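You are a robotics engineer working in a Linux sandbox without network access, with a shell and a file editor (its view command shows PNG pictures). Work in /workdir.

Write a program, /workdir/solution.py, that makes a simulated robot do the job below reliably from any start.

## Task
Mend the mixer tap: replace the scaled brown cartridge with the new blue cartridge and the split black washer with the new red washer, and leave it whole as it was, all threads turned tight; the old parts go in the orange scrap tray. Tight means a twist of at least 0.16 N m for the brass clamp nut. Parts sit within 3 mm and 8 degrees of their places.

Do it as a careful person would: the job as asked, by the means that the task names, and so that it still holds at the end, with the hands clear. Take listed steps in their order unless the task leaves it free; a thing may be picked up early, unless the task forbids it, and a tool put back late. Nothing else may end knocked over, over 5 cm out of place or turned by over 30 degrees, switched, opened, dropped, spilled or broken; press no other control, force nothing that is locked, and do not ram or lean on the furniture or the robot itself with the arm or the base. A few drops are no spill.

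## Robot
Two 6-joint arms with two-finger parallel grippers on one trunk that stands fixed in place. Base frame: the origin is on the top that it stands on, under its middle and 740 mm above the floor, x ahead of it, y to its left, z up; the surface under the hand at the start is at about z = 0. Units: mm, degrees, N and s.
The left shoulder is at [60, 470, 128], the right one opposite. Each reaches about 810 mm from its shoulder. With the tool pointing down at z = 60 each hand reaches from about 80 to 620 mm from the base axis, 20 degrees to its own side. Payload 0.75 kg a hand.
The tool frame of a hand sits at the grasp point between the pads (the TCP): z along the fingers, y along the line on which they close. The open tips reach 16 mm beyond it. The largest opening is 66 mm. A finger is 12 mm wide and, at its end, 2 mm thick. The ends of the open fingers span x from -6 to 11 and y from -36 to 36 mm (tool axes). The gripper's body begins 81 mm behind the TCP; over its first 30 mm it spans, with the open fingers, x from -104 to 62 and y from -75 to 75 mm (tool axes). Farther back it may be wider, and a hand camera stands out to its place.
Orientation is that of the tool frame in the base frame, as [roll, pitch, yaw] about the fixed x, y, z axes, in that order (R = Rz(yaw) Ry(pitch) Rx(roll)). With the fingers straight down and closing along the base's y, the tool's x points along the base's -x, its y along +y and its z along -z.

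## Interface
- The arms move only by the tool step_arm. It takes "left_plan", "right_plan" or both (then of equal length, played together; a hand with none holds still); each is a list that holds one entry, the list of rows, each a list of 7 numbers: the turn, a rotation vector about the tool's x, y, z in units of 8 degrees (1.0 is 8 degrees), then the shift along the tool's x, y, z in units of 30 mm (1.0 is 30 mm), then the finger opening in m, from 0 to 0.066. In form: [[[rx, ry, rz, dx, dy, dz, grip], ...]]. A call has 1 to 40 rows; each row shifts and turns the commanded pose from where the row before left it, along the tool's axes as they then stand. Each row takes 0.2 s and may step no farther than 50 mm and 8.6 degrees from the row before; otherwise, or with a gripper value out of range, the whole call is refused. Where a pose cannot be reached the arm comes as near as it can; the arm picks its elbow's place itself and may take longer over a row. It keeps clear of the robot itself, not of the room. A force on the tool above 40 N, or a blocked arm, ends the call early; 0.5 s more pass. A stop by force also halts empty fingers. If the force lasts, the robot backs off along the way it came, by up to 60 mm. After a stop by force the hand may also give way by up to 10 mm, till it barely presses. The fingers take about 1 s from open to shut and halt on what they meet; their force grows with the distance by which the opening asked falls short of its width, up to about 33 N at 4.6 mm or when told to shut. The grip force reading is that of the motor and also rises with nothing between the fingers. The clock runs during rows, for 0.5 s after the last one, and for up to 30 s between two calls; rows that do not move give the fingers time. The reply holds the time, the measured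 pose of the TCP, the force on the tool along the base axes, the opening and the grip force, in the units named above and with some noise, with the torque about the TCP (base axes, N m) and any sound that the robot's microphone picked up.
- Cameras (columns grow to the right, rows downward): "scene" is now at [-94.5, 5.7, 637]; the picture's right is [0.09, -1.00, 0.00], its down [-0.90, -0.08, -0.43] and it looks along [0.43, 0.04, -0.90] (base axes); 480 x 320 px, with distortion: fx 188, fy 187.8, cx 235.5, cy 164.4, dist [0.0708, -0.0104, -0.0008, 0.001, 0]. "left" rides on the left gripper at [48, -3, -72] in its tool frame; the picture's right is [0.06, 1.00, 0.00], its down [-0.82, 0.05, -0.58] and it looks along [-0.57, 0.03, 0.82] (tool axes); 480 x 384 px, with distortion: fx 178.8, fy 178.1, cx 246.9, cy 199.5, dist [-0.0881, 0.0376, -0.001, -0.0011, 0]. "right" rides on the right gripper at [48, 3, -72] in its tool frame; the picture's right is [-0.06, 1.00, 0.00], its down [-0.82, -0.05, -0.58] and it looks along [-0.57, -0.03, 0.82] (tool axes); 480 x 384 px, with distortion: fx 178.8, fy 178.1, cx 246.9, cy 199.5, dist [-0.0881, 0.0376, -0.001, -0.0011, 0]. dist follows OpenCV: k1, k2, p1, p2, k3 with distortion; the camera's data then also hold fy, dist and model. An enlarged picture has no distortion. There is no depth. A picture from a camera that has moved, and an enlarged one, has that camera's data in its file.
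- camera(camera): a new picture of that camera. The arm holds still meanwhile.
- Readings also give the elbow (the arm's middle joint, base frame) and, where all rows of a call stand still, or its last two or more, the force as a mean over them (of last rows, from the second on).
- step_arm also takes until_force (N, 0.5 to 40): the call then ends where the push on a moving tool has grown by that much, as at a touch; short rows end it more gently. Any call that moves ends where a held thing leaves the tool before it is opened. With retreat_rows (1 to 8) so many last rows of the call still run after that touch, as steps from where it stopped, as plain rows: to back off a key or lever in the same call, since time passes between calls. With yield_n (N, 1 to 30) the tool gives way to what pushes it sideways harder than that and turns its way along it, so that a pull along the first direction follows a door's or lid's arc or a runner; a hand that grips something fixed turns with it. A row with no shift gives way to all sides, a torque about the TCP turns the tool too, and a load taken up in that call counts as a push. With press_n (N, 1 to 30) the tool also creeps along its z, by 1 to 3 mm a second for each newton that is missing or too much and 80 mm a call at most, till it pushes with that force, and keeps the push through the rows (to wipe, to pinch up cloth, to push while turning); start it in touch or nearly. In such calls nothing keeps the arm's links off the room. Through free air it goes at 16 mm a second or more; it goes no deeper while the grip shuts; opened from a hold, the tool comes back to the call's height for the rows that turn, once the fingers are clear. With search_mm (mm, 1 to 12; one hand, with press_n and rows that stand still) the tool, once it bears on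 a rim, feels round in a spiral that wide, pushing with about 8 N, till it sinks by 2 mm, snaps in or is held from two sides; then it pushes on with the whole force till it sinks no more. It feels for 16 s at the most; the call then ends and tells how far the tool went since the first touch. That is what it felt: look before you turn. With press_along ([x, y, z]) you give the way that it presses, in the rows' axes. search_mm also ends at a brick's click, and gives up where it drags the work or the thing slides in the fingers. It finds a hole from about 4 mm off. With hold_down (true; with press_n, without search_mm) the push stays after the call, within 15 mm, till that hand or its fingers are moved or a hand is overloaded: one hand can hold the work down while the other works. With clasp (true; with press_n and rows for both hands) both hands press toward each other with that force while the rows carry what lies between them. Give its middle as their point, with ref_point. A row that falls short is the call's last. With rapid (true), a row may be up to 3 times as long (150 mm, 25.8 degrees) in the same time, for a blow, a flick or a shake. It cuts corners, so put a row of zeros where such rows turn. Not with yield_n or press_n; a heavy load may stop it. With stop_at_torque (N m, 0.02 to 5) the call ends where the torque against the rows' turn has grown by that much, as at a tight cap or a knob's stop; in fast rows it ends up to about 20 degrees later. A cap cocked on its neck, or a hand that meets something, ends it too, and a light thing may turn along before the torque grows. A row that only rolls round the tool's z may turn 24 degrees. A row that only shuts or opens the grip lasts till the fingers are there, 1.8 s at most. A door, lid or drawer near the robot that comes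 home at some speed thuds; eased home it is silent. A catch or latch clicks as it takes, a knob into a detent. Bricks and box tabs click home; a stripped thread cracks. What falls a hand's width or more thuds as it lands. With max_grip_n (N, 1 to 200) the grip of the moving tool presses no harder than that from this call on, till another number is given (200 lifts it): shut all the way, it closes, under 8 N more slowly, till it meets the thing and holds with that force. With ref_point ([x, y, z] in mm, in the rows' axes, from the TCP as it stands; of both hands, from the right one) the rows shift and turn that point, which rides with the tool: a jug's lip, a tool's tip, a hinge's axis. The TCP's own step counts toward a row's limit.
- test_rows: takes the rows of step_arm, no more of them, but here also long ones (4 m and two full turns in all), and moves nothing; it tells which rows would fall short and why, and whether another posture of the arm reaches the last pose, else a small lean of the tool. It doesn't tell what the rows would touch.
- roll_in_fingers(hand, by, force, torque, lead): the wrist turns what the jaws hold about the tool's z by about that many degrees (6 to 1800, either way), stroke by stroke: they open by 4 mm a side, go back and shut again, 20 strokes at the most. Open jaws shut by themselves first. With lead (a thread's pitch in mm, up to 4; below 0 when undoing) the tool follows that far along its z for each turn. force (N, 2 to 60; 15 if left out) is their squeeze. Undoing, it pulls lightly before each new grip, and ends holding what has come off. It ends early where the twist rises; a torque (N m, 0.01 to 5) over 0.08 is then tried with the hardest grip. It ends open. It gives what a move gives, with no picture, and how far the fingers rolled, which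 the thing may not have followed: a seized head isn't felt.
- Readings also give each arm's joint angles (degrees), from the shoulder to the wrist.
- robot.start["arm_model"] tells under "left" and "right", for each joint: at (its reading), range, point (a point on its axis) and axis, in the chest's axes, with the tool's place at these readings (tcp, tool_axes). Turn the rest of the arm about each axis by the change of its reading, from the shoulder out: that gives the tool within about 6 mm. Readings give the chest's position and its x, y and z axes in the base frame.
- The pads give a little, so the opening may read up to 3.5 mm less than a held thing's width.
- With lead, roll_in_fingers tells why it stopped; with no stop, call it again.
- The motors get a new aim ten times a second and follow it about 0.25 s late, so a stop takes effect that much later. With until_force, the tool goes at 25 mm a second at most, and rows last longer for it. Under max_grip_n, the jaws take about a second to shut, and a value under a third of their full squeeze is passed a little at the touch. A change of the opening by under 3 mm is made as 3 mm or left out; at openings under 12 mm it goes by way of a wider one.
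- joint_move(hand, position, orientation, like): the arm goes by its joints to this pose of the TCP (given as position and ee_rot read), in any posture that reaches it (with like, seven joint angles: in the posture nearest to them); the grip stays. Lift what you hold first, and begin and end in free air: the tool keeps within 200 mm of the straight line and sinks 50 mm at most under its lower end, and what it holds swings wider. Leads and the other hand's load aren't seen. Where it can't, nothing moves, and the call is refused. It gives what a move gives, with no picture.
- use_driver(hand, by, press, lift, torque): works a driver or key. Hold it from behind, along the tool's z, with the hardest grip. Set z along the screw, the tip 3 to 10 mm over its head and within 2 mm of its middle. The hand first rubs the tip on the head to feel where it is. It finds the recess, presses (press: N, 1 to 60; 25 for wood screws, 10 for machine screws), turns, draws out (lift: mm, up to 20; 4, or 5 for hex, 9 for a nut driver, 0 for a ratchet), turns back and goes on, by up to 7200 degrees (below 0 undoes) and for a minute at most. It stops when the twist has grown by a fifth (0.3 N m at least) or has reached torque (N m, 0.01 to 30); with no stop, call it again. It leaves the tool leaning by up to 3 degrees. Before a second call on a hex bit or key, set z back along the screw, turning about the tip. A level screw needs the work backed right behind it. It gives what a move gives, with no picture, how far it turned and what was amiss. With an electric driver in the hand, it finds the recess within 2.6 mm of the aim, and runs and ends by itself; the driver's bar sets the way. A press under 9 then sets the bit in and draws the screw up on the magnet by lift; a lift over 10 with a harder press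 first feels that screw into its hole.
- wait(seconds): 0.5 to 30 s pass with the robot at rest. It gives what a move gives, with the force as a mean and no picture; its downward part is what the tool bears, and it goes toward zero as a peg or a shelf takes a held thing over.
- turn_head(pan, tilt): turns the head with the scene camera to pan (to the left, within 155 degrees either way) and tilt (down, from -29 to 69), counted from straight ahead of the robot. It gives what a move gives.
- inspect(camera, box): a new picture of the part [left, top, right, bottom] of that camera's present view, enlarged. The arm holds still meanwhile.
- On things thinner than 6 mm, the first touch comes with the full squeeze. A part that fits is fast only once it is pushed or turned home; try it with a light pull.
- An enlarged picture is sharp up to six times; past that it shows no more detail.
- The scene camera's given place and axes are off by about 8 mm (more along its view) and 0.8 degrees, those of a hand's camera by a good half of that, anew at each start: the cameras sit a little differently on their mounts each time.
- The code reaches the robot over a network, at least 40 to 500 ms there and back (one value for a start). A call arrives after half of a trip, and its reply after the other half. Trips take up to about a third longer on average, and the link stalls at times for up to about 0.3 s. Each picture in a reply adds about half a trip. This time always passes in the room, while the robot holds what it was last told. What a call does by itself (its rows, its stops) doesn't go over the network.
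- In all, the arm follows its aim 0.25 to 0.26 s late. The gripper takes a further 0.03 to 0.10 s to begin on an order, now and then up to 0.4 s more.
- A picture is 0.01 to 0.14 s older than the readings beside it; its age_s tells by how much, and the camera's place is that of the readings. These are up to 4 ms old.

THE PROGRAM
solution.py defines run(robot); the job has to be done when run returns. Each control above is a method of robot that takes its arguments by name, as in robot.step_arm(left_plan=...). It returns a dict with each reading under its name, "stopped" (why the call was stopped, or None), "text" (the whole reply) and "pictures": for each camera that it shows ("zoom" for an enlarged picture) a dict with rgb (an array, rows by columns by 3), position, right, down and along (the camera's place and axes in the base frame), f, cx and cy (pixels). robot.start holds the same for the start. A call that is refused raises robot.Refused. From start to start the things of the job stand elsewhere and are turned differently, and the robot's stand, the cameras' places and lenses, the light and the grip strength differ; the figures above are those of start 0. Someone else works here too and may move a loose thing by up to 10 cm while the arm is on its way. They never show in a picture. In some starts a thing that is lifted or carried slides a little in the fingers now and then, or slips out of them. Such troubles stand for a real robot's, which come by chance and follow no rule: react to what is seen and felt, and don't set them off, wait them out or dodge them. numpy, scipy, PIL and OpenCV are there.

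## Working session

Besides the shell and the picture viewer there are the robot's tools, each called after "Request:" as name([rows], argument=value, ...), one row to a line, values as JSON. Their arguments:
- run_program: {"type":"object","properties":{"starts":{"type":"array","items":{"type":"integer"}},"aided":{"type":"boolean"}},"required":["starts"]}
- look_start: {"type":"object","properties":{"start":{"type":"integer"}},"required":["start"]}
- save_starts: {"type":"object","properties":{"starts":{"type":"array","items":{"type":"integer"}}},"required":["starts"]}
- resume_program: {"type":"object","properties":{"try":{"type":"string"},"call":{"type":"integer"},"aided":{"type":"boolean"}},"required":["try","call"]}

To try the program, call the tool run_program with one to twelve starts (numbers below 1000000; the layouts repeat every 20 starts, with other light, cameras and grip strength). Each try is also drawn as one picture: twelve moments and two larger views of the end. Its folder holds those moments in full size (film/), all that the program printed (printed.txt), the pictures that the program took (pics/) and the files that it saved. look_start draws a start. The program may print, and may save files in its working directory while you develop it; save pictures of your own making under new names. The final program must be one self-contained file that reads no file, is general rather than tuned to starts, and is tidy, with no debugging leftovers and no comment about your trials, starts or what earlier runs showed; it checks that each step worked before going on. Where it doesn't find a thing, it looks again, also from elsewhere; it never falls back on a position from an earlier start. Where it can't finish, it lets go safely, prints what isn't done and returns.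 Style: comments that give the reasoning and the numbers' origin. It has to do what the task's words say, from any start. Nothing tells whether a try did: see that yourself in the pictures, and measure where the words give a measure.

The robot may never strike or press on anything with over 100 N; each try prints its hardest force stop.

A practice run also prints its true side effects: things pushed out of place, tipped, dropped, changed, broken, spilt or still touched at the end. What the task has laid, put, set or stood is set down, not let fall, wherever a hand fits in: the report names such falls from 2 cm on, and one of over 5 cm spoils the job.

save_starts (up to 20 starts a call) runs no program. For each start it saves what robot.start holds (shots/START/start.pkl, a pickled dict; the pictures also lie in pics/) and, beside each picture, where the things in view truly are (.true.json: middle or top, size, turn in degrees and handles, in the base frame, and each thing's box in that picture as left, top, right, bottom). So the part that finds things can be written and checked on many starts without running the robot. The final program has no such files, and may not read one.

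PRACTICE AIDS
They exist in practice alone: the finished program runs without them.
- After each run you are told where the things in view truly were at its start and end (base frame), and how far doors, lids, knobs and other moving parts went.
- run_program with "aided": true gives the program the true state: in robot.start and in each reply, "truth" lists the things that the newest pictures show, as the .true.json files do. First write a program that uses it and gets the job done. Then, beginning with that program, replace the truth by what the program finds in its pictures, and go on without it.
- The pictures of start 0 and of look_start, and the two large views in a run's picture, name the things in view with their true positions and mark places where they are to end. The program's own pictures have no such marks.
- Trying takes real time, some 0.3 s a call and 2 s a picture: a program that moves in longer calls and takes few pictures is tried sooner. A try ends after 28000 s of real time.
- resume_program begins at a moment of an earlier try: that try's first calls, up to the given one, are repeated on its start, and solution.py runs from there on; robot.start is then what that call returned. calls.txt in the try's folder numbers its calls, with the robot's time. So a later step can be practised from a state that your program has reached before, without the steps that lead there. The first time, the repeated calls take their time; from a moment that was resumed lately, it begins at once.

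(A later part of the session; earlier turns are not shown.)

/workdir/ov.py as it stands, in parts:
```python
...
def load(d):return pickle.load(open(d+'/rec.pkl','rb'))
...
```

```bash
cd /workdir && sed -n 261,470p s5_bench.py; cat dev.py
```

```text
        yield from apart[:5]
        if part is not self.tray and self.tray.pose:              # no cue is sure against the orange
            yield from (Pose(self.tray.pose([x, 0, 0])) for x in (-35, 35))

    def locate(self, arm, part):
        """Finds a part where it was last seen or, if it has moved, wherever it is now.

        It gives the arm that has seen it: each arm reads places a few mm differently.
        """
        for guess in self.leads(arm, part):
            looker = self.looker(arm, guess)
            if not looker.holding and looker.grip < WIDE:
                looker.fingers(WIDE)
            pose = self.confirm(looker, part, guess)
            if pose:
                part.pose, part.sure = pose, pose.tilt < 45
                return looker
        raise Trouble("the %s is not in sight" % part.name)

    # -- handling --

    def grasp(self, arm, part, pose, tips, pitches, without=()):
        """The best hand pose to take a part with the fingertips that far above its foot, or None."""
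        options = []
        for twist in part.twists or ALL_ROUND:
            yaw = twist + (pose.yaw + 180 if part.twists else 0)
            for pitch in pitches:
                R = upright(yaw) @ turn([0, pitch, 0])
                tip = pose([0, 0, tips + 5 * abs(np.sin(np.radians(pitch)))])
                options.append((tip - R @ [PAD_X, 0, TIP], R, abs(pitch) * 0.8 + abs(twist) / (15 if part.twists else 45)))
        return self.room.best(arm, options, self.ajar(part), [part, *without])

    def table_grasp(self, arm, part, pose, turning=False):
        """The best hand pose to take a part off the table at pose, or None.

        Over a fallen part the hand leans towards its top, so that leaning the other way gives it a
        quarter turn. The hand's block clears the table up to 41 degrees, and its camera up to 49.
        Unless it has to be turning, a grip that only serves to move the part will do as well.
        """
        if pose.tilt < 45:
            return self.grasp(arm, part, pose, part.tips, range(-32, 33, 8))
        towards_top, options = np.degrees(np.arctan2(pose.R[1, 2], pose.R[0, 2])), []
        leans = [(41, 0), (-49, 180)]
        if not turning and pose.tilt < 135:
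            leans += [(pitch, side) for pitch in (0, -15, 15, -30, 30) for side in (0, 180)]
        for pitch, side in leans:
            for yaw in ALL_ROUND if pose.tilt > 135 else [towards_top + side]:
                R = upright(yaw) @ turn([0, pitch, 0])
                cost = abs(wrap(yaw)) / 45 + (0 if abs(pitch) > 40 else 30 + abs(pitch) / 5)
                options.append((pose(part.middle) - R @ [PAD_X, 0, TIP - 5], R, cost))
        return self.room.best(arm, options, self.ajar(part), [part])

    @staticmethod
    def ajar(part):
        return min(WIDE, 2 * part.radius + 18)

    def grip(self, arm, part, pose):
        """Shuts the fingers on a part that stands at pose."""
        arm.fingers(0, part.squeeze)
        if not part.least_width < arm.opening < 2 * part.radius + 2.5:
            arm.fingers(self.ajar(part))
            raise Trouble("the fingers did not close on the " + part.name)
        part.held = arm.pose.sees(pose)
        pinched = part.held(UP * part.held.sees(PINCH).p[2])
        part.held.p[1] -= pinched[1]          # the jaws have centred it
        arm.holding = part

    def let_go(self, arm):
        part, arm.holding = arm.holding, None
        arm.fingers(self.ajar(part))

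    def in_hand(self, arm, standing=False):
        """Sees how the held part lies in the fingers, and gives its pose.

        While it still stands its tilt is known. Later it can slide, and swing about the fingertips.
        """
        part = arm.holding
        shape, yaw = part.shape, 2 if part.twists else 0.01
        if part is self.washer and arm.squeeze < FIRM:
            shape = washer_shape("red", arm.opening)
            part.held.R = Rotation.align_vectors([part.held.R[:, 2]], [-UP])[0].as_matrix() @ FINGERS_DOWN
        view = self.sight(arm, shape, arm.pose @ part.held, 5)
        guess, tips = arm.pose @ part.held, arm.pose @ PINCH
        if standing:
            pose = fit(view, shape, guess, 2, 0.3, yaw, start=search(view, shape, variants(guess, heights=(-3, 0, 3)), 3))
        else:
            pose = fit(view, shape, guess, (0.7, 0.5, 2), (1.5, 5), yaw, tips)
            if pose.match < max(0.85 * part.held.match, part.enough + 0.1):
                # The flat pads keep its axis square to the line on which they close.
                guess = guess.swung(-arm.R[:, 0] * np.degrees(np.arcsin(part.held.R[1, 2])), tips.p)
                view = self.sight(arm, shape, guess, 8 + 0.5 * (part.height - part.tips))
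                changes = np.array([(swing, slide) for swing in range(-42, 43, 3)
                                    for slide in range(-3, min(part.height - part.tips, 26), 3)])
                guesses = [guess.swung(arm.R[:, 1] * swing, tips.p).raised(-slide) for swing, slide in changes]
                start = search(view, shape, guesses, 2, np.abs(changes) @ [0.002, 0.005])
                other = fit(view, shape, guess, (0.7, 0.5, 2), (1.5, 5), yaw, tips, start)
                pose = other if other.match > pose.match + 0.05 else pose
        if pose.match < part.enough:
            raise Unclear("it is not clear how the %s lies in the fingers" % part.name)
        part.held = arm.pose.sees(pose)
        return pose

    def way_to(self, arm, pose, keyed, without=()):
        """The best hand pose that brings the held part to pose, or None."""
        part, options = arm.holding, []
        for twist in (0,) if keyed else ALL_ROUND:
            R = spin(twist) @ pose.R @ part.held.R.T
            # The shroud shows in the end, so it keeps its front where that can be done.
            cost = abs(twist) / 5 if part is self.shroud else abs(heading(R @ FINGERS_DOWN)) / 45
            options.append((pose.p - R @ part.held.p, R, cost))
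        return self.room.best(arm, options, self.ajar(part), [part, *without])

    def hand_for(self, arm, pose, keyed, without=()):
        hand = self.way_to(arm, pose, keyed, without)
        if hand is None:
            raise Trouble("the hand cannot bring the %s to its place" % arm.holding.name)
        return hand

    def pick(self, arm, part):
        """Takes a part that this arm has just located off the table."""
        hand, fallen = self.table_grasp(arm, part, part.pose), part.pose.tilt > 45
        if hand is None:
            raise Trouble("there is no room to take the " + part.name)
        p, R = hand
        self.travel(arm, p + UP * min(part.height - part.tips + 18, 50), R)
        pose = self.measure(arm, part.shape, part.pose, 9, 3, yaw=3 if part.twists or fallen else 0.01)
        if pose.match < part.enough:
            raise Trouble("the %s has gone from under the hand" % part.name)
        pose = pose if fallen else pose.plumb(0.7 * part.height)
        p, part.pose = p + pose(part.middle) - part.pose(part.middle), pose
        arm.fingers(self.ajar(part))
        arm.settle(p + UP * 5, R, 1.5)
        arm.settle(p, R, 0.8)
        self.grip(arm, part, pose)
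        part.pose = None
        self.in_hand(arm, True)
        arm.move(arm.p + UP * 30, pace=10)

    def put(self, arm, pose):
        """Sets the held part down on the surface at pose."""
        part = arm.holding
        for height in (CRUISE, 0):            # it may shift on the way, so look before each stretch
            try:
                self.in_hand(arm)
            except Unclear:                   # it still has to be set down, as it lay when last seen
                pass
            p, R = self.hand_for(arm, pose, part is self.handle or pose.tilt > 45)
            self.travel(arm, at_height(p, max(height, p[2] + 12)), R, 5 if height else 2)
        # Down in steps of 2 mm (8 N where the arm is stiffest), till the hand no longer follows.
        for height in range(6, -13, -2):
            before = arm.p[2]
            arm.move(p + UP * height, R, pace=4, push=0)
            if arm.force[2] > 12 or (before - arm.p[2] < 0.8 and arm.p[2] > p[2] + height + 1.5):
                break
        pose = arm.pose @ part.held
        arm.move(arm.p + UP * 0.7, R, pace=4)  # so that the opening fingers drag nothing along
        part.on_tap, part.sure = False, pose.tilt < 45
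        part.pose = Pose(pose.p, spin(pose.yaw)) if part.sure else pose
        self.let_go(arm)
        arm.move(arm.p + UP * (part.height - part.tips + 15), pace=15)

    def stand_by(self, arm, arms):
        """Puts the held part on a free place of the table that these arms reach."""
        part, tap = arm.holding, self.tap[arm]
        # Few places are in reach of both arms, so one of those is kept free for handing things over.
        relay = self.room.spots(self.cartridge, self.arms, tap)[:1] if len(set(arms)) == 1 else []
        spots = self.room.spots(part, arms, tap, relay) + self.room.spots(part, [arm], tap)
        for spot in spots:
            if self.way_to(arm, spot, part is self.handle):
                return self.put(arm, spot)
        # One that cannot be stood up yet is laid on its side, where the next grip can turn it.
        x, _, z = part.held.R[:, 2]
        for spot in spots if part.height > 30 else ():
            for yaw in sorted(ALL_ROUND, key=abs):
                R = upright(yaw) @ turn([0, np.degrees(np.arctan(z / x)), 0]) @ part.held.R
                pose = Pose(spot.p + UP * part.radius - R @ part.middle, R)
                if self.way_to(arm, pose, True) and self.table_grasp(arm, part, pose, True):
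                    return self.put(arm, pose)
        raise Trouble("there is no free place for the " + part.name)

    def taker(self, arm, part):
        """This arm if it can take the part with the fingers straight down, else the one that leans least."""
        def lean(one):
            hand = part.pose and self.table_grasp(one, part, part.pose)
            return round(Pose(hand[0], hand[1] @ FINGERS_DOWN).tilt) if hand else 90

        other = self.arms[arm is self.arms[0]]
        return arm if lean(arm) < 10 or lean(arm) <= lean(other) else other

    def fetch(self, arm, part):
        """Takes a part off the table with the fingers straight down.

        One that has fallen over, is hemmed in or lies too far off is first put on a free place.
        """
        for _ in range(6):
            looker = self.locate(self.taker(arm, part), part)
            taker = self.taker(arm, part)
            if taker is not looker:
                taker = self.locate(taker, part)
            self.pick(taker, part)
            if taker is arm and part.held.R[2, 2] < -np.cos(np.radians(12)):
                return
            self.stand_by(taker, [taker, arm])
        raise Trouble("the %s cannot be taken straight" % part.name)


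# ======== dev hooks ========
import pickle,time,traceback,sys,functools
np.set_printoptions(precision=1,suppress=True,linewidth=250,floatmode='fixed')
LOG=open('log.txt','w');MOV=open('moves.txt','w');REC=[];ST=dict(t=0,depth=0,n=0,truth={},path=[])
def log(*a): print('%4d %5.0f'%(ST['n'],ST['t']),' '*ST['depth'],*a,file=LOG,flush=True)
def short(x):
    if isinstance(x,Part):return x.name
    if isinstance(x,Arm):return x.side[0]
    if isinstance(x,Pose):return 'P%s y%.0f t%.1f m%.2f'%(x.p,x.yaw,x.tilt,x.match)
    if isinstance(x,np.ndarray):return str(x) if x.ndim==1 else 'R%.0f'%heading(x@FINGERS_DOWN)
    if isinstance(x,(Shape,View)):return ''
    if isinstance(x,(tuple,list)):return '('+' '.join(short(y) for y in x)+')'
    if isinstance(x,float):return '%.2f'%x
    return str(x)[:40]
def trace(cls,name):
    f=getattr(cls,name)
    @functools.wraps(f)
    def g(self,*a,**k):
        log('>',name,*[short(x) for x in a]);ST['depth']+=1;ST['path'].append(name+':'+','.join(x.name for x in a if isinstance(x,Part)))
        try:r=f(self,*a,**k)
        except Exception as e:log('!!',name,type(e).__name__,e);raise
        finally:ST['depth']-=1;ST['path'].pop()
        if r is not None:log('<',name,short(r))
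        return r
    setattr(cls,name,g)
for c in(Bench,Job):
    for n,f in list(vars(c).items()):
        if callable(f) and not isinstance(f,staticmethod) and n not in('__init__','travel','sight','scene','measure','tiles','candidates','in_tray','looker','taker','table_grasp','hover','overlook','grasp','hand_for','way_to','at_tap','roll','stroke','grip_nut','grip','let_go','rest','rise','press','run','attempt','leads','on_table','free_of'):trace(c,n)
_fit=fit
def vd(view):return dict(rgb=view.rgb.astype(np.uint8),f=view.f,centre=view.centre,R=view.R,p=view.p,hand=view.hand)
def fit(view,shape,pose,*a,**k):
    r=_fit(view,shape,pose,*a,**k)
    REC.append(dict(v=vd(view),shape=shape.__dict__,guess=ST.get('guess',pose).__dict__.copy(),start=pose.__dict__.copy(),pose=r.__dict__.copy(),args=[x.__dict__ if isinstance(x,Pose) else x for x in a],kw={n:x.__dict__ if isinstance(x,Pose) else x for n,x in k.items()},path='/'.join(ST['path']),n=ST['n'],truth=ST['truth'],opt=ST.get('opt')))
    g=ST.pop('guess',pose);log('fit#%d'%(len(REC)-1),'s%.2f'%pose.match,short(r),'d',r.p-g.p,'rot',angles(r.R@g.R.T))
    return r
_sight=Bench.sight
def sight(self,arm,shape,guess,*a,**k):ST['guess']=guess;ST['opt']=(a,k);return _sight(self,arm,shape,guess,*a,**k)
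Bench.sight=sight
_look=Arm.look
def look(self,*a):
    p0=self.p;v=_look(self,*a);print(ST['n'],self.side[0],'look drift',self.p-p0,file=MOV,flush=True);ST['last']=v;return v
Arm.look=look
_search=search
def search(view,shape,gs,*a,**k):
    r=_search(view,shape,gs,*a,**k);pose=gs[0]
    if shape in(MARK,LEAFLET):
        REC.append(dict(v=vd(view),shape=shape.__dict__,guess=pose.__dict__.copy(),start=pose.__dict__.copy(),pose=r.__dict__.copy(),args=[x.__dict__ if isinstance(x,Pose) else x for x in a],kw={n:x.__dict__ if isinstance(x,Pose) else x for n,x in k.items()},path='/'.join(ST['path'])+'/search',n=ST['n'],truth=ST['truth']));log('search#%d'%(len(REC)-1),short(r))
    return r
_move=Arm.move
def move(self,p,yaw=None,pace=30.,push=None,**k):
    p0=self.p;_move(self,p,yaw,pace,push,**k)
    R=self.in_reach(np.array(p),upright(yaw) if np.ndim(yaw)==0 else yaw) if yaw is not None else self.R
    print(ST['n'],self.side[0],'to',np.array(p),'d',p-p0,'err',self.p-p,'rot',angles(self.R@R.T),'push',push,'F',self.force,'lag',np.array2string(self.aim-self.q,precision=2),file=MOV,flush=True)
    if push is not None:log('push',push,'to',np.array(p),'err',self.p-p,'F',self.force,'op',self.opening)
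Arm.move=move
_lu=Arm.line_up
def line_up(self,p,R):
    n=ST['n'];_lu(self,p,R);log('lined',ST['n']-n,self.p-p)
Arm.line_up=line_up
_fingers=Arm.fingers
def fingers(self,o,f=None):
    p0=self.p;_fingers(self,o,f);print(ST['n'],self.side[0],'fingers',o,'drift',self.p-p0,file=MOV,flush=True)
    if o==0:log('shut',self.side[0],self.opening,'at',self.p,'yaw %.0f'%self.yaw)
Arm.fingers=fingers
_roll=Job.roll
def roll(self,arm,by,**k):
    _roll(self,arm,by,**k)
    if arm.grip==0:log('roll',round(by),'twist',arm.twist,'p',arm.p,'F',arm.force,'q5 %.1f aim %.1f'%(arm.q[5],arm.aim[5]),'op',arm.opening)
Job.roll=roll
import random
INJ=dict(p=0.10,most=3,only=('shroud','nut','old cartridge','new cartridge'),rng=None,done=0)
_send=Arm.send
def send(self,rows,**k):
    r=INJ['rng'];h=self.holding
    if h and not k and INJ['done']<INJ['most'] and sum(np.linalg.norm(x[3:6]) for x in rows)*30>15 and (not INJ['only'] or h.name in INJ['only']) and 'slide_on' not in ST['path'][-1][:0] and r.random()<INJ['p']:
        INJ['done']+=1;n=r.randrange(len(rows));w=min(.066,(self.opening+9)/1000)
        self.holding=None;_send(self,rows[:n]+[x[:6]+[w] for x in (rows+self.still(3))[n:n+3]]);self.aim=self.q.copy();self.holding=h
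        log('!! INJECT',h.name,self.p,'/'.join(ST['path']));return _send(self,self.still(9))
    _send(self,rows,**k)
Arm.send=send
class Spy:
    def __init__(self,r):self._r=r;self.start=r.start;self.Refused=r.Refused
    def __getattr__(self,n):
        f=getattr(self._r,n)
        def g(**k):
            r=f(**k);ST['n']+=1;ST['t']=r.get('time_s',ST['t'])
            if r.get('stopped'):log('STOP',r['stopped'])
            for l in r['text'].split('\n'):
                if 'heard' in l:log('HEARD',l[:150])
            if r.get('truth') and r.get('pictures'):
                for t in r['truth']:
                    if 'centre' in t:
                        o=ST['truth'].get(t['name']);ST['truth']={**ST['truth'],t['name']:t}
                        if o is None or np.abs(np.subtract(o['centre'],t['centre'])).max()>0.5 or o['tilt']!=t['tilt']:log('    T',t['name'],t['centre'],'y',t['yaw'],'t',t['tilt'],t['foot_top_z'])
            return r
        return g
_run=run
def run(robot):
    t=time.time();INJ['rng']=random.Random(str(robot.start['left_position'])+str(robot.start['right_joint angles'])+str(int(robot.start['pictures']['scene']['rgb'].sum()))+INJ.get('seed',''))
    try:_run(Spy(robot))
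    except Exception:log('Traceback',traceback.format_exc()[-1200:]);print('EXC',traceback.format_exc().split('\n')[-2])
    finally:pickle.dump(REC,open('rec.pkl','wb'));log('END real %.0f'%(time.time()-t))
```

```bash
cd /workdir && cat s6_job.py; cat tr.sh lg.sh ed.py
```

```text
# ---------------------------------------------------------------------------------------------
# The job
# ---------------------------------------------------------------------------------------------

class Job(Bench):
    """Takes the tap apart, scraps the old parts and builds it up again."""

    def at_tap(self, arm, z):
        return self.tap[arm].raised(z)

    def hover(self, arm, top):
        """Brings the open hand over the tap, with the fingertips 8 mm above the height top."""
        arm.fingers(WIDE)
        self.travel(arm, self.at_tap(arm, max(top + TIP + 8, 150)).p, upright(self.tap[arm].yaw + 180), 1.5)

    def see_on_tap(self, arm, shape, foot, top, **options):
        """Measures a shape on the tap's axis whose origin is at the height foot."""
        self.hover(arm, top)
        return self.measure(arm, shape, self.at_tap(arm, foot), 4, **{"shift": 2, **options})

    # -- taking parts off --

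    def see_seated(self, arm, part):
        """The pose of a part that has not been touched yet."""
        if part in (self.old_washer, self.old_cartridge):         # their stem shows best
            stem = self.see_on_tap(arm, cartridge_shape("any", 58), 66, 148, shift=(2, 2, 1), yaw=2)
            pose = stem.plumb(70).raised(part.seat - 66)
        else:
            pose = self.see_on_tap(arm, part.shape, part.seat, max(148, part.seat + part.height),
                                   yaw=2 if part.twists else 0.01, heights=(-3, 0, 3)).plumb(part.height)
        if pose.match < part.enough:
            raise Trouble("the %s is not seen on the tap" % part.name)
        if part is self.nut:                  # it shows the tap's axis better than the handle's dots
            self.tap[arm] = Pose(pose.p - UP * part.seat, self.tap[arm].R)
        return pose

    def seek_on_tap(self, arm, part):
        """The pose of a part that may be anywhere from its seat to the top of the stem, or None."""
        shape = {self.old_cartridge: cartridge_shape("any", 50), self.cartridge: cartridge_shape("blue", 33)}.get(part, part.shape)
        seat = self.at_tap(arm, part.seat)
        self.hover(arm, 190)
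        view = arm.look(block(seat.p, 40, part.seat, 185))
        tilts = [(0, 0)] + [(tilt, way) for tilt in (10, 20) for way in range(0, 360, 60)]
        guesses = [(pose.swung(spin(way) @ [tilt, 0, 0], at_height(seat.p, max(pose.p[2], 98))), tilt / 300)
                   for pose in variants(seat, heights=range(0, 43, 3)) for tilt, way in tilts]
        pose = search(view, shape, [pose for pose, _ in guesses], 5, [doubt for _, doubt in guesses])
        pose = fit(view, shape, pose, 2, 5, 8)
        if pose.match > 0.75 * part.enough:
            self.hover(arm, max(148, pose.p[2] + part.height + 4))
            pose = self.measure(arm, shape, pose, 3, 2, 4, 5)
        return pose if pose.match > max(part.enough, 0.55) else None

    def take_off(self, arm, part):
        """Takes a part off the tap if it is there, and tells whether it was."""
        fell_here = not part.sure and part.pose and np.hypot(*(part.pose.p - self.tap[arm].p)[:2]) < 60
        if not (part.on_tap or fell_here):
            return False
        pose = self.see_seated(arm, part) if part.sure else self.seek_on_tap(arm, part)
        part.on_tap = pose is not None
        if pose is None:
            part.pose = part.pose or self.at_tap(arm, 0)
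            return False
        part.pose, part.seated = None, part.seated or pose
        if part is self.nut:
            self.unscrew(arm, Pose(pose.p, pose.R))
        else:
            # A cartridge can only be gripped above the tap's neck, which ends at 98 mm.
            tips = max(part.tips, 102 - pose.p[2]) if part.radius < 18 else part.tips
            hand = self.grasp(arm, part, pose, tips, range(-8, 9, 4), ["tap"])
            if hand is None:
                raise Trouble("the hand cannot get at the %s on the tap" % part.name)
            arm.fingers(self.ajar(part))
            self.travel(arm, *hand, 0.8)
            self.grip(arm, part, pose)
            self.in_hand(arm, part.sure)
        self.pull(arm, 106 if part.height > 50 else 156)
        return True

    def pull(self, arm, z):
        """Pulls the held part straight up till its foot is at z; push fits take up to 25 N."""
        p, R = arm.p + UP * max(z + 2 - (arm.pose @ arm.holding.held).p[2], 5), arm.R
        for force in (0, 10, 18, 25, 30, 30):
            arm.move(p, R, pace=5, push=-force)
            if arm.p[2] > p[2] - 5:
                arm.holding.on_tap = False
                return
            if arm.stopped:                   # it is cocked, which a new grip puts right
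                break
        raise Trouble("the %s does not come off" % arm.holding.name)

    # -- the nut --

    def roll(self, arm, by, **options):
        count = int(abs(by) / 22) + 1
        arm.aim[5] += by * arm.way
        arm.send([[0.0, 0.0, by / count / 8, 0.0, 0.0, 0.0, arm.grip / 1000]] * count + arm.still(1), **options)

    def grip_nut(self, arm, nut, roll, pad):
        """Turns the open hand till its last joint reads roll, and shuts it with the nut at x = pad."""
        self.roll(arm, (roll - arm.q[5]) * arm.way)
        R = arm.in_reach(nut([0, 0, self.nut.tips + TIP]), upright(arm.yaw))
        arm.settle(nut([0, 0, self.nut.tips]) - R @ [pad, 0, TIP], R, 1.0)
        self.grip(arm, self.nut, nut)

    def stroke(self, arm, nut, by, **options):
        """Three quarters of a turn. The jaws centre the hand at both ends, which gives the nut's axis."""
        self.grip_nut(arm, nut, -by / 2 * arm.way, 0.2)
        first = arm.pose
        if by > 0:
            arm.move(arm.p, arm.R, push=3)
        self.roll(arm, by, **options)
        if not arm.stopped:
            felt = first([(arm.p - first.p) @ first.R[:, 0], 0, TIP])
            nut.p[:2] += np.clip(felt - nut.p, -2, 2)[:2]

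    def unscrew(self, arm, nut):
        """Ends holding the nut, once a light pull lifts it.

        The thread has 3.3 turns of 1.5 mm. A loose nut rests on it 4.5 mm above its seat, and may
        jam there if it is turned on.
        """
        loose = self.nut.seated.p[2] + 4.5
        strokes = 0 if nut.p[2] > loose - 1.5 else round((loose + 1.1 - nut.p[2]) / 1.125)
        front = nut([0, 0, self.nut.tips + TIP]), upright(self.tap[arm].yaw + 180)
        arm.fingers(self.ajar(self.nut))
        self.travel(arm, *front, 0.8)
        for _ in range(6):
            for _ in range(strokes):
                self.stroke(arm, nut, -270)
                self.let_go(arm)
            nut.p[2] = max(nut.p[2], loose)
            arm.settle(nut([0, 0, self.nut.tips + TIP]), front[1], 2)
            self.grip_nut(arm, nut, arm.q[5], PAD_X)
            self.in_hand(arm, True)
            low = arm.p
            arm.move(low + UP * 10, pace=4, push=-4)
            if arm.p[2] > low[2] + 5:
                return
            self.let_go(arm)
            strokes = 1
        raise Trouble("the nut does not come loose")

    def screw_down(self, arm, nut):
        for _ in range(10):
            self.stroke(arm, nut, 270, stop_at_torque=0.2)
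            snug = arm.stopped or arm.twist > 0.15
            self.let_go(arm)
            if not snug:
                continue
            # Jaws that slide far round a tight nut run off it: the rest goes in small steps, well centred.
            self.grip_nut(arm, nut, 0, PAD_X)
            twists = []
            while len(twists) < 14 and not (twists[-2:] and min(twists[-2:]) > 0.42):
                self.roll(arm, 3)
                twists.append(arm.twist)
            self.let_go(arm)
            if min(twists[-3:]) > 0.27 or min(twists[-2:]) > 0.42:
                return
        raise Trouble("the nut does not get tight")

    # -- putting parts on --

    def slide_on(self, part, seat, entry, steps):
        """Lines the held part up above entry, lowers it by steps and looks whether it went on straight.

        entry and the steps (height, push) count from the seat. It gives the hand's pose for the seat.
        """
        arm, keyed = self.main, bool(part.twists)
        arm.snapped = False
        self.in_hand(arm)
        p, R = self.hand_for(arm, seat, keyed, ["tap"])
        if np.linalg.norm(p + UP * entry - arm.p) > 10:
            self.travel(arm, p + UP * (entry + 11), R)
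            self.in_hand(arm)
        for nudge in ((0, 0), (0, 0), (0, 0), (1.2, 0), (-1.2, 0), (0, 1.2), (0, -1.2)):
            p, R = self.hand_for(arm, Pose(seat([*nudge, 0]), seat.R), keyed, ["tap"])
            arm.line_up(p + UP * (entry + 2), R)
            for height, push in steps:
                for _ in range(2):            # friction alone may hold the hand up by 4 mm
                    arm.move(p + UP * height, R, pace=4, push=push)
                    if arm.p[2] < p[2] + height + 2.5:
                        break
                else:
                    break
            pose = self.in_hand(arm)
            if pose.tilt < 5 and pose.p[2] < seat.p[2] + steps[-1][0] + 3:
                part.on_tap = True
                return at_height(p, arm.p[2] + seat.p[2] - pose.p[2]), R
            arm.move(p + UP * (entry + 11), R, pace=5)
            self.in_hand(arm)
        raise Trouble("the %s does not go on" % part.name)

    def press(self, p, R, pushes):
        """Pushes harder and harder, till a snap is heard."""
        for push in pushes:
            if not self.main.snapped:
                self.main.move(p, R, pace=4, push=push)

    def rise(self):
        self.let_go(self.main)
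        self.main.move(at_height(self.main.p, self.at_tap(self.main, 180).p[2]), pace=15)

    def is_home(self, part, within):
        """Whether a part is seen as low as it sat in the whole tap."""
        pose = self.see_on_tap(self.main, part.shape, part.seat, max(148, part.seat + part.height),
                               yaw=3 if part.twists else 0.01, heights=(-3, 0, 3))
        return pose.match > part.enough and abs(pose.p[2] - part.seated.p[2]) < within

    def snap_on(self, part, seat, entry, steps, pushes, opening):
        """Fits the shroud or the handle. If it slides in the grip, the bare fingertips press on its top."""
        arm = self.main
        p, R = self.slide_on(part, seat, entry, steps)
        self.press(p, R, pushes)
        self.rise()
        if not arm.snapped:
            R = upright(seat.yaw + 180)
            p = seat([0, 0, part.height]) - R @ [PAD_X, 0, TIP]
            self.travel(arm, p + UP * 8, R, 0.8)
            arm.fingers(opening)
            self.press(p, R, (10, 20, 28, 34))
            arm.move(p + UP * 10, R, pace=5)
        if not self.is_home(part, 2.5 if arm.snapped else 0.8):
            raise Trouble("the %s does not snap home" % part.name)

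    # -- the steps --

    def park(self, part):
        """Leaves a part on the table, wherever it is now."""
        if self.take_off(self.main, part):
            self.stand_by(self.main, [self.main])
        elif not part.sure:
            self.locate(self.main, part)

    def scrap(self, part):
        def reaches(arm):
            return arm.overreach(self.at_tap(arm, 150).p) < 0 and arm.overreach(self.tray.pose.p + UP * 60) < -30

        if self.tray.pose is None:
            self.locate(self.arms[1], self.tray)
        arm = next(filter(reaches, (self.main, self.helper)), self.main)
        if self.take_off(arm, part) and not reaches(arm):
            self.stand_by(arm, self.arms)
        if not arm.holding:
            if not part.sure:
                self.locate(arm, part)
            arm = min(self.arms, key=lambda arm: arm.overreach(self.tray.pose.p))
            # One that has fallen into the tray is set down properly as well, if a hand fits in.
            if self.in_tray(part.pose(part.middle)) and not self.table_grasp(arm, part, part.pose):
                return
            self.fetch(arm, part)
        self.locate(arm, self.tray)
        # The tray's floor is 4 mm up, and each old part gets one half of it.
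        taken = (self.old_washer.pose or self.tap[arm]).p
        self.put(arm, Pose(max((self.tray.pose([x, 0, 4]) for x in (-30, 30)), key=lambda p: np.linalg.norm(p - taken))))
        self.locate(arm, self.tray)
        if not self.in_tray(part.pose.p, -15):
            raise Trouble("the %s is not in the tray" % part.name)

    def fit_cartridge(self, part):
        arm = self.main
        self.park(part)
        neck = self.see_on_tap(arm, NECK, 0, 98).plumb(97)
        if neck.match < 0.4:
            raise Trouble("the tap's neck is not seen")
        seat = Pose(neck.p + UP * part.seat, self.tap[arm].R)
        self.fetch(arm, part)
        p, R = self.slide_on(part, seat, 33, ((29, 2), (24, 5), (18, 6)))
        self.let_go(arm)
        # The fingers take it again higher up, or they would meet the neck.
        p = at_height(p, seat.p[2] + 38 + TIP)
        arm.settle(p + UP * 18, R, 1)
        pose = self.measure(arm, cartridge_shape("blue", 16), seat.raised(18), 3, 2, yaw=4)
        self.grip(arm, part, seat.raised(18))
        # The rib has some 5 degrees of play in its slot, which the handle would show.
        R = spin(np.clip(wrap(seat.yaw - pose.yaw), -5, 5)) @ R
        arm.move(p + UP * 9, R, pace=4, push=6)
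        self.press(p, R, (6, 10, 15))
        self.rise()
        part.seated = self.see_on_tap(arm, cartridge_shape("blue", 33), 66, 148, yaw=3).plumb(66)
        if part.seated.match < 0.4 or abs(part.seated.p[2] - seat.p[2]) > 3:
            raise Trouble("the new cartridge is not home")

    def fit_washer(self, part):
        arm, seat = self.main, self.cartridge.seated.raised(50)
        self.park(part)
        self.fetch(arm, part)
        self.slide_on(part, seat, 32, ((19, 0),))
        arm.fingers(0, FIRM)                  # round the stem it can't fold any more
        p, R = self.slide_on(part, seat, 16, ((13, 1), (8, 1)))
        self.press(p + UP, R, (2, 5))
        self.rise()
        pose = self.see_on_tap(arm, part.shape, 116, 148, tilt=4)
        if pose.match < 0.4 or pose.tilt > 6 or abs(pose.p[2] - seat.p[2]) > 3:
            raise Trouble("the new washer is not home")

    def fit_nut(self, part):
        arm = self.main
        self.park(part)
        self.fetch(arm, part)
        p, R = self.slide_on(part, part.seated, 60, ((44, 0), (33, 0), (24, 0), (15, 0), (9, 1), (5, 3)))
        self.press(p + UP * 5, R, (5,))
        self.let_go(arm)
        self.screw_down(arm, part.seated.raised(3))
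        arm.move(self.at_tap(arm, 180).p, pace=15)
        if not self.is_home(part, 2):
            raise Trouble("the nut is not home")

    def fit_shroud(self, part):
        self.park(part)
        self.fetch(self.main, part)
        self.snap_on(part, part.seated, 62, ((46, 0), (37, 1), (25, 1), (13, 1), (4, 2)), (6, 12, 18, 24), 34)

    def fit_handle(self, part):
        self.park(part)
        stem = self.see_on_tap(self.main, cartridge_shape("blue", 58), 66, 148, shift=(2, 2, 1), yaw=3).plumb(82)
        if stem.match < 0.4:
            raise Trouble("the stem is not seen")
        self.fetch(self.main, part)
        self.snap_on(part, stem.raised(part.seat - 66), 13, ((10, 2), (5, 3)), (4, 10, 16, 22), 12)

    # -- when a step fails --

    def free_hands(self):
        """Sets down whatever is held, and lifts the hands clear."""
        for arm in self.arms:
            if arm.holding and arm.holding.on_tap:
                self.let_go(arm)
            if arm.holding:
                self.stand_by(arm, [arm])
            elif arm is self.busy:
                arm.fingers(max(arm.grip, 50))
                arm.move(at_height(arm.p, max(arm.p[2], CRUISE)), pace=15)

    def attempt(self, step, part):
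        """Each new attempt begins by finding out where the part has got to."""
        for left in range(4, -1, -1):
            try:
                if left < 4:
                    self.free_hands()
                return step(part) if part else step()
            except (Trouble, self.robot.Refused):
                if not left:
                    raise
                if part:
                    part.sure = False

    def run(self):
        steps = [("find the tap", self.survey, None)]
        steps += [("take off the " + part.name, self.park, part) for part in (self.handle, self.shroud, self.nut)]
        steps += [("scrap the " + part.name, self.scrap, part) for part in (self.old_washer, self.old_cartridge)]
        steps += [("fit the " + part.name, step, part) for step, part in (
            (self.fit_cartridge, self.cartridge), (self.fit_washer, self.washer), (self.fit_nut, self.nut),
            (self.fit_shroud, self.shroud), (self.fit_handle, self.handle))]
        try:
            while steps:
                self.attempt(*steps[0][1:])
                steps.pop(0)
            print("The tap is mended, and the old parts are in the tray.")
        except (Trouble, self.robot.Refused) as trouble:
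            print("Stopped, because %s. Not done: %s." % (trouble, ", ".join(step[0] for step in steps)))
        for step in [self.free_hands] + [lambda arm=arm: self.rest(arm) for arm in self.arms]:
            try:
                step()
            except (Trouble, self.robot.Refused) as trouble:
                print("The hands may not be clear, because %s." % trouble)


def run(robot):
    Job(robot).run()
#!/bin/bash
# tr.sh RUN : troubles per start
for d in runs/$1_start${2:-*}; do echo "== ${d##*start} $(tail -1 $d/log.txt | awk '{print $1,$2,$5}') $(head -c 60 $d/printed.txt)"; grep "!!\|STOP" $d/log.txt | grep -v "torque grew\|slipped out" | sed 's/; the commanded.*//; s/(the readings.*//; s/stopped in row.*hand)://; s/ Trouble//' | awk '{k=$1; if(k!=last || /STOP|INJ/ || prev ~ /STOP|INJ/) {$2="";print}; last=k; prev=$0}' | tr -s ' ' | sed 's/\[ /[/g' | cut -c1-${W:-110}; done
#!/bin/bash
# lg.sh RUN START FROM TO [moves]
awk -v a=$3 -v b=$4 '$1+0>=a && $1+0<=b' runs/$1_start$2/${5:-log}.txt | grep -v "> in_hand\|< in_hand\|< see_on\|< confirm\|look drift" | tr -s ' ' | sed 's/\[ /[/g; s/; the commanded.*//' | cut -c1-${W:-130}
def sub(f,a,b,n=1):
    s=open(f).read();assert s.count(a)>=1,(f,a);open(f,'w').write(s.replace(a,b) if n==0 else s.replace(a,b,n))
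```

```bash
cd /workdir && ls runs | sed 's/_start.*//' | uniq | tail -5; for d in runs/03[67]_start* runs/040_start*; do echo -n "${d#runs/}:$(grep -c '> front_of' $d/log.txt)/$(grep -c 'search#' $d/log.txt) "; done; echo; grep -n "front_of\|search#\|T new\|T.*blue" runs/040_start27/log.txt | head -40 | tr -s ' ' | cut -c1-150
```

```text
036
037
038
039
040
036_start0:1/4 036_start10:1/3 036_start11:1/4 036_start12:1/3 036_start13:1/3 036_start18:1/4 036_start19:1/4 036_start2:1/3 036_start24:2/5 036_start28:1/4 036_start3:1/3 036_start7:3/16 037_start1:1/4 037_start13:1/3 037_start14:1/4 037_start15:1/3 037_start16:1/3 037_start17:1/3 037_start2:1/3 037_start4:2/5 037_start5:1/4 037_start6:1/4 037_start8:1/4 037_start9:1/3 040_start21:1/4 040_start24:0/2 040_start25:1/4 040_start27:24/130 040_start28:2/10 040_start32:0/2 040_start33:0/2 040_start34:0/2 040_start35:0/2 040_start36:1/3 040_start37:1/3 040_start38:0/2 
2: 4 6 T new blue cartridge [237.0, 75.0, 41.0] y 101.0 t 0 [0.0, 82.0]
3: 4 6 T new red washer [76.0, -253.0, 4.0] y 8.0 t 0 [0.0, 8.0]
16: 34 46 search#2 P[327.3 -25.2 -0.6] y172 t0.0 m0.91
17: 34 46 search#3 P[324.6 -27.9 -0.6] y175 t0.0 m0.90
222: 224 315 > front_of_cartridge r P[236.1 74.9 0.1] y-168 t0.0 m0.75
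225: 226 317 search#33 P[234.8 74.8 0.5] y101 t0.0 m0.11
228: 238 328 search#36 P[235.6 74.0 -0.1] y-78 t0.0 m-0.02
231: 241 332 search#39 P[235.9 75.4 0.1] y-78 t0.0 m0.09
234: 253 343 search#42 P[235.2 75.5 0.4] y-169 t0.0 m0.26
237: 256 347 search#45 P[236.4 75.3 0.5] y-168 t0.0 m-0.08
240: 268 358 search#48 P[235.3 74.9 0.1] y-78 t0.0 m0.08
246: 274 362 > front_of_cartridge r P[235.7 74.6 0.5] y-168 t0.0 m0.78
249: 277 366 search#55 P[235.6 74.6 0.4] y101 t0.0 m0.10
252: 289 377 search#58 P[236.8 73.9 -0.3] y-78 t0.0 m0.28
255: 291 380 search#61 P[235.7 75.5 0.0] y-79 t0.0 m0.09
258: 304 391 search#64 P[235.4 75.2 0.0] y-169 t0.0 m0.25
261: 307 396 search#67 P[236.0 73.9 0.3] y-78 t0.0 m0.02
264: 319 406 search#70 P[235.4 75.0 0.0] y-79 t0.0 m0.08
270: 337 422 > front_of_cartridge r P[236.1 74.8 0.0] y-168 t0.0 m0.78
273: 339 426 search#77 P[235.3 74.5 0.3] y101 t0.0 m0.11
276: 351 437 search#80 P[235.6 73.2 -0.2] y-78 t0.0 m-0.04
279: 354 440 search#83 P[235.5 75.1 0.0] y-79 t0.0 m0.07
282: 366 451 search#86 P[235.4 75.5 -0.0] y-169 t0.0 m0.25
285: 370 457 search#89 P[237.0 75.0 0.1] y-168 t0.0 m-0.00
288: 382 468 search#92 P[235.4 75.1 0.4] y-78 t0.0 m0.08
295: 397 479 > front_of_cartridge r P[236.0 74.6 0.1] y-168 t0.0 m0.77
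298: 399 482 search#99 P[236.2 74.7 0.3] y102 t0.0 m0.12
301: 412 494 search#102 P[235.7 73.4 0.1] y-78 t0.0 m-0.04
304: 415 498 search#105 P[236.9 75.0 -0.1] y-79 t0.0 m0.08
307: 427 508 search#108 P[235.5 75.4 0.1] y-169 t0.0 m0.26
310: 429 512 search#111 P[236.0 73.8 0.3] y-79 t0.0 m0.04
313: 441 523 search#114 P[236.2 75.6 0.4] y-78 t0.0 m0.08
336: 458 541 > front_of_cartridge r P[236.0 74.9 0.4] y-168 t0.0 m0.79
339: 460 544 search#127 P[235.2 74.4 0.4] y102 t0.0 m0.11
342: 472 556 search#130 P[236.6 74.3 -0.1] y-79 t0.0 m0.25
345: 474 558 search#133 P[236.8 75.5 0.1] y-79 t0.0 m0.08
348: 487 570 search#136 P[235.4 75.2 0.1] y-169 t0.0 m0.25
351: 490 574 search#139 P[236.6 74.7 0.1] y-168 t0.0 m-0.01
354: 503 586 search#142 P[235.7 75.5 -0.1] y-78 t0.0 m0.08
360: 512 593 > front_of_cartridge r P[235.9 74.5 0.2] y-168 t0.0 m0.78
```

```bash
cd /workdir && cat ov.py sh.py; ls shots | head -30; python3 - <<'E'
import json,glob
for n in range(20):
    f=glob.glob('shots/%d/**/*scene*.true.json'%n,recursive=True)
    if not f: continue
    t=json.load(open(f[0]))
    t=t if isinstance(t,list) else t.get('things',t)
    print(n,[(x['name'][:14],[round(v) for v in x.get('centre',[0,0])[:2]],round(x.get('yaw',0))) for x in t if any(k in x['name'] for k in('new','blue','tray','body'))])
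E
```

```text
# ov.py RUNDIR [filter|ids] : overlay sheet of recorded fits
from dv import *
def load(d):return pickle.load(open(d+'/rec.pkl','rb'))
def P(d):return Pose(d['p'],d['R'],d['match'])
def S(d):s=Shape();s.__dict__.update(d);return s
if __name__=='__main__':
    ims=[]
    for d in sorted(glob.glob('runs/'+sys.argv[1])):
        for k,r in enumerate(load(d)):
            a=sys.argv[2]
            if (a[0].isdigit() and any(int(x.split('-')[0])<=k<=int(x.split('-')[-1]) for x in a.split(','))) or (not a[0].isdigit() and __import__('re').search(a,r['path'])):
                ims.append(draw(mk(r['v']),S(r['shape']),P(r['pose']),text='%s #%d %.2f %s'%(d.split('start')[1],k,r['pose']['match'],r['path'].split('/')[-1][:22])))
    cols=int(sys.argv[3]) if len(sys.argv)>3 else 6
    print(len(ims));sheet(ims[:30],cols,min(1,3.9/cols))
# sh.py DIR cols scale names...
import sys,cv2,numpy as np
from dv import sheet
ims=[]
for n in sys.argv[4:]:
    im=cv2.imread('runs/%s/pics/%s_zoom.png'%(sys.argv[1],n))[...,::-1].copy();cv2.putText(im,n,(3,16),0,.55,(0,255,255),1);ims.append(im)
sheet(ims,int(sys.argv[2]),float(sys.argv[3]))
0
1
10
11
12
13
14
15
16
17
18
19
2
3
4
5
6
7
8
9
0 [('new blue cartr', [202, -143], 46), ('new red washer', [108, -177], 168), ('scrap tray', [0, 0], -124), ('orange scrap t', [151, 247], -124)]
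1 [('new blue cartr', [91, -143], 93), ('new red washer', [246, -264], 54), ('scrap tray', [0, 0], -61), ('orange scrap t', [215, 119], -61)]
2 [('new blue cartr', [154, -116], -81), ('new red washer', [224, -211], 60), ('scrap tray', [0, 0], -96), ('orange scrap t', [185, 256], -96)]
3 [('new blue cartr', [299, -272], -156), ('new red washer', [184, -147], 82), ('scrap tray', [0, 0], -94), ('orange scrap t', [185, 193], -94)]
4 [('new blue cartr', [245, -234], 122), ('new red washer', [323, -104], -51), ('scrap tray', [0, 0], -63), ('orange scrap t', [180, 213], -63)]
5 [('new blue cartr', [101, -144], 82), ('new red washer', [373, -112], -155), ('scrap tray', [0, 0], -69), ('orange scrap t', [176, 138], -69)]
6 [('new blue cartr', [141, -213], 115), ('new red washer', [216, -268], -72), ('scrap tray', [0, 0], -95), ('orange scrap t', [147, 260], -95)]
7 [('new blue cartr', [237, 75], 101), ('new red washer', [76, -253], 8), ('scrap tray', [0, 0], -125), ('orange scrap t', [193, 217], -125)]
8 [('new blue cartr', [416, -177], 123), ('new red washer', [278, -239], -155), ('scrap tray', [0, 0], -74), ('orange scrap t', [287, 160], -74)]
9 [('new blue cartr', [157, -159], -97), ('new red washer', [301, -284], -8), ('scrap tray', [0, 0], -127), ('orange scrap t', [260, 108], -127)]
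10 [('new blue cartr', [143, -43], -92), ('new red washer', [375, -165], 98), ('scrap tray', [0, 0], -112), ('orange scrap t', [194, 145], -112)]
11 [('new blue cartr', [377, -132], 72), ('new red washer', [252, -215], 10), ('scrap tray', [0, 0], -89), ('orange scrap t', [386, 223], -89)]
12 [('new blue cartr', [61, -126], -164), ('new red washer', [80, -29], 107), ('scrap tray', [0, 0], -80), ('orange scrap t', [162, 278], -80)]
13 [('new blue cartr', [150, -126], -114), ('new red washer', [180, -229], 1), ('scrap tray', [0, 0], -94), ('orange scrap t', [327, 245], -94)]
14 [('new blue cartr', [234, -266], 173), ('new red washer', [269, -368], -87), ('scrap tray', [0, 0], -67)]
15 [('new blue cartr', [162, -269], -73), ('new red washer', [319, -309], 0), ('scrap tray', [0, 0], -112), ('orange scrap t', [286, 219], -112)]
16 [('new blue cartr', [181, -334], -21), ('new red washer', [279, -288], -41), ('scrap tray', [0, 0], -89)]
17 [('new blue cartr', [154, -67], -80), ('new red washer', [170, -262], 0), ('scrap tray', [0, 0], -126), ('orange scrap t', [335, 186], -126)]
18 [('new blue cartr', [320, -150], 13), ('new red washer', [440, 58], -19), ('scrap tray', [0, 0], -98), ('orange scrap t', [212, 212], -98)]
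19 [('new blue cartr', [264, -272], 30), ('new red washer', [133, -232], -43), ('scrap tray', [0, 0], -111), ('orange scrap t', [205, 215], -111)]
```

```bash
cd /workdir && python3 ov.py 040_start27 33,36,39,42,45,48 3 && python3 - <<'E'
import pickle,numpy as np
R=pickle.load(open('/workdir/runs/040_start27/rec.pkl','rb'))
for k in (33,36,39,42,45,48):
    r=R[k];d=r['v']['p']-r['pose']['p'];print(k,np.round(r['v']['p']),'az %.0f el %.0f'%(np.degrees(np.arctan2(d[1],d[0])),np.degrees(np.arctan2(d[2]-38,np.hypot(*d[:2])))))
E
```

```text
6
33 [150. 115. 281.] az 155 el 69
36 [172.  51. 269.] az -160 el 74
39 [179.  -6. 280.] az -125 el 68
42 [218. -12. 285.] az -101 el 70
45 [137.  45. 290.] az -163 el 68
48 [183.   5. 282.] az -127 el 70
```

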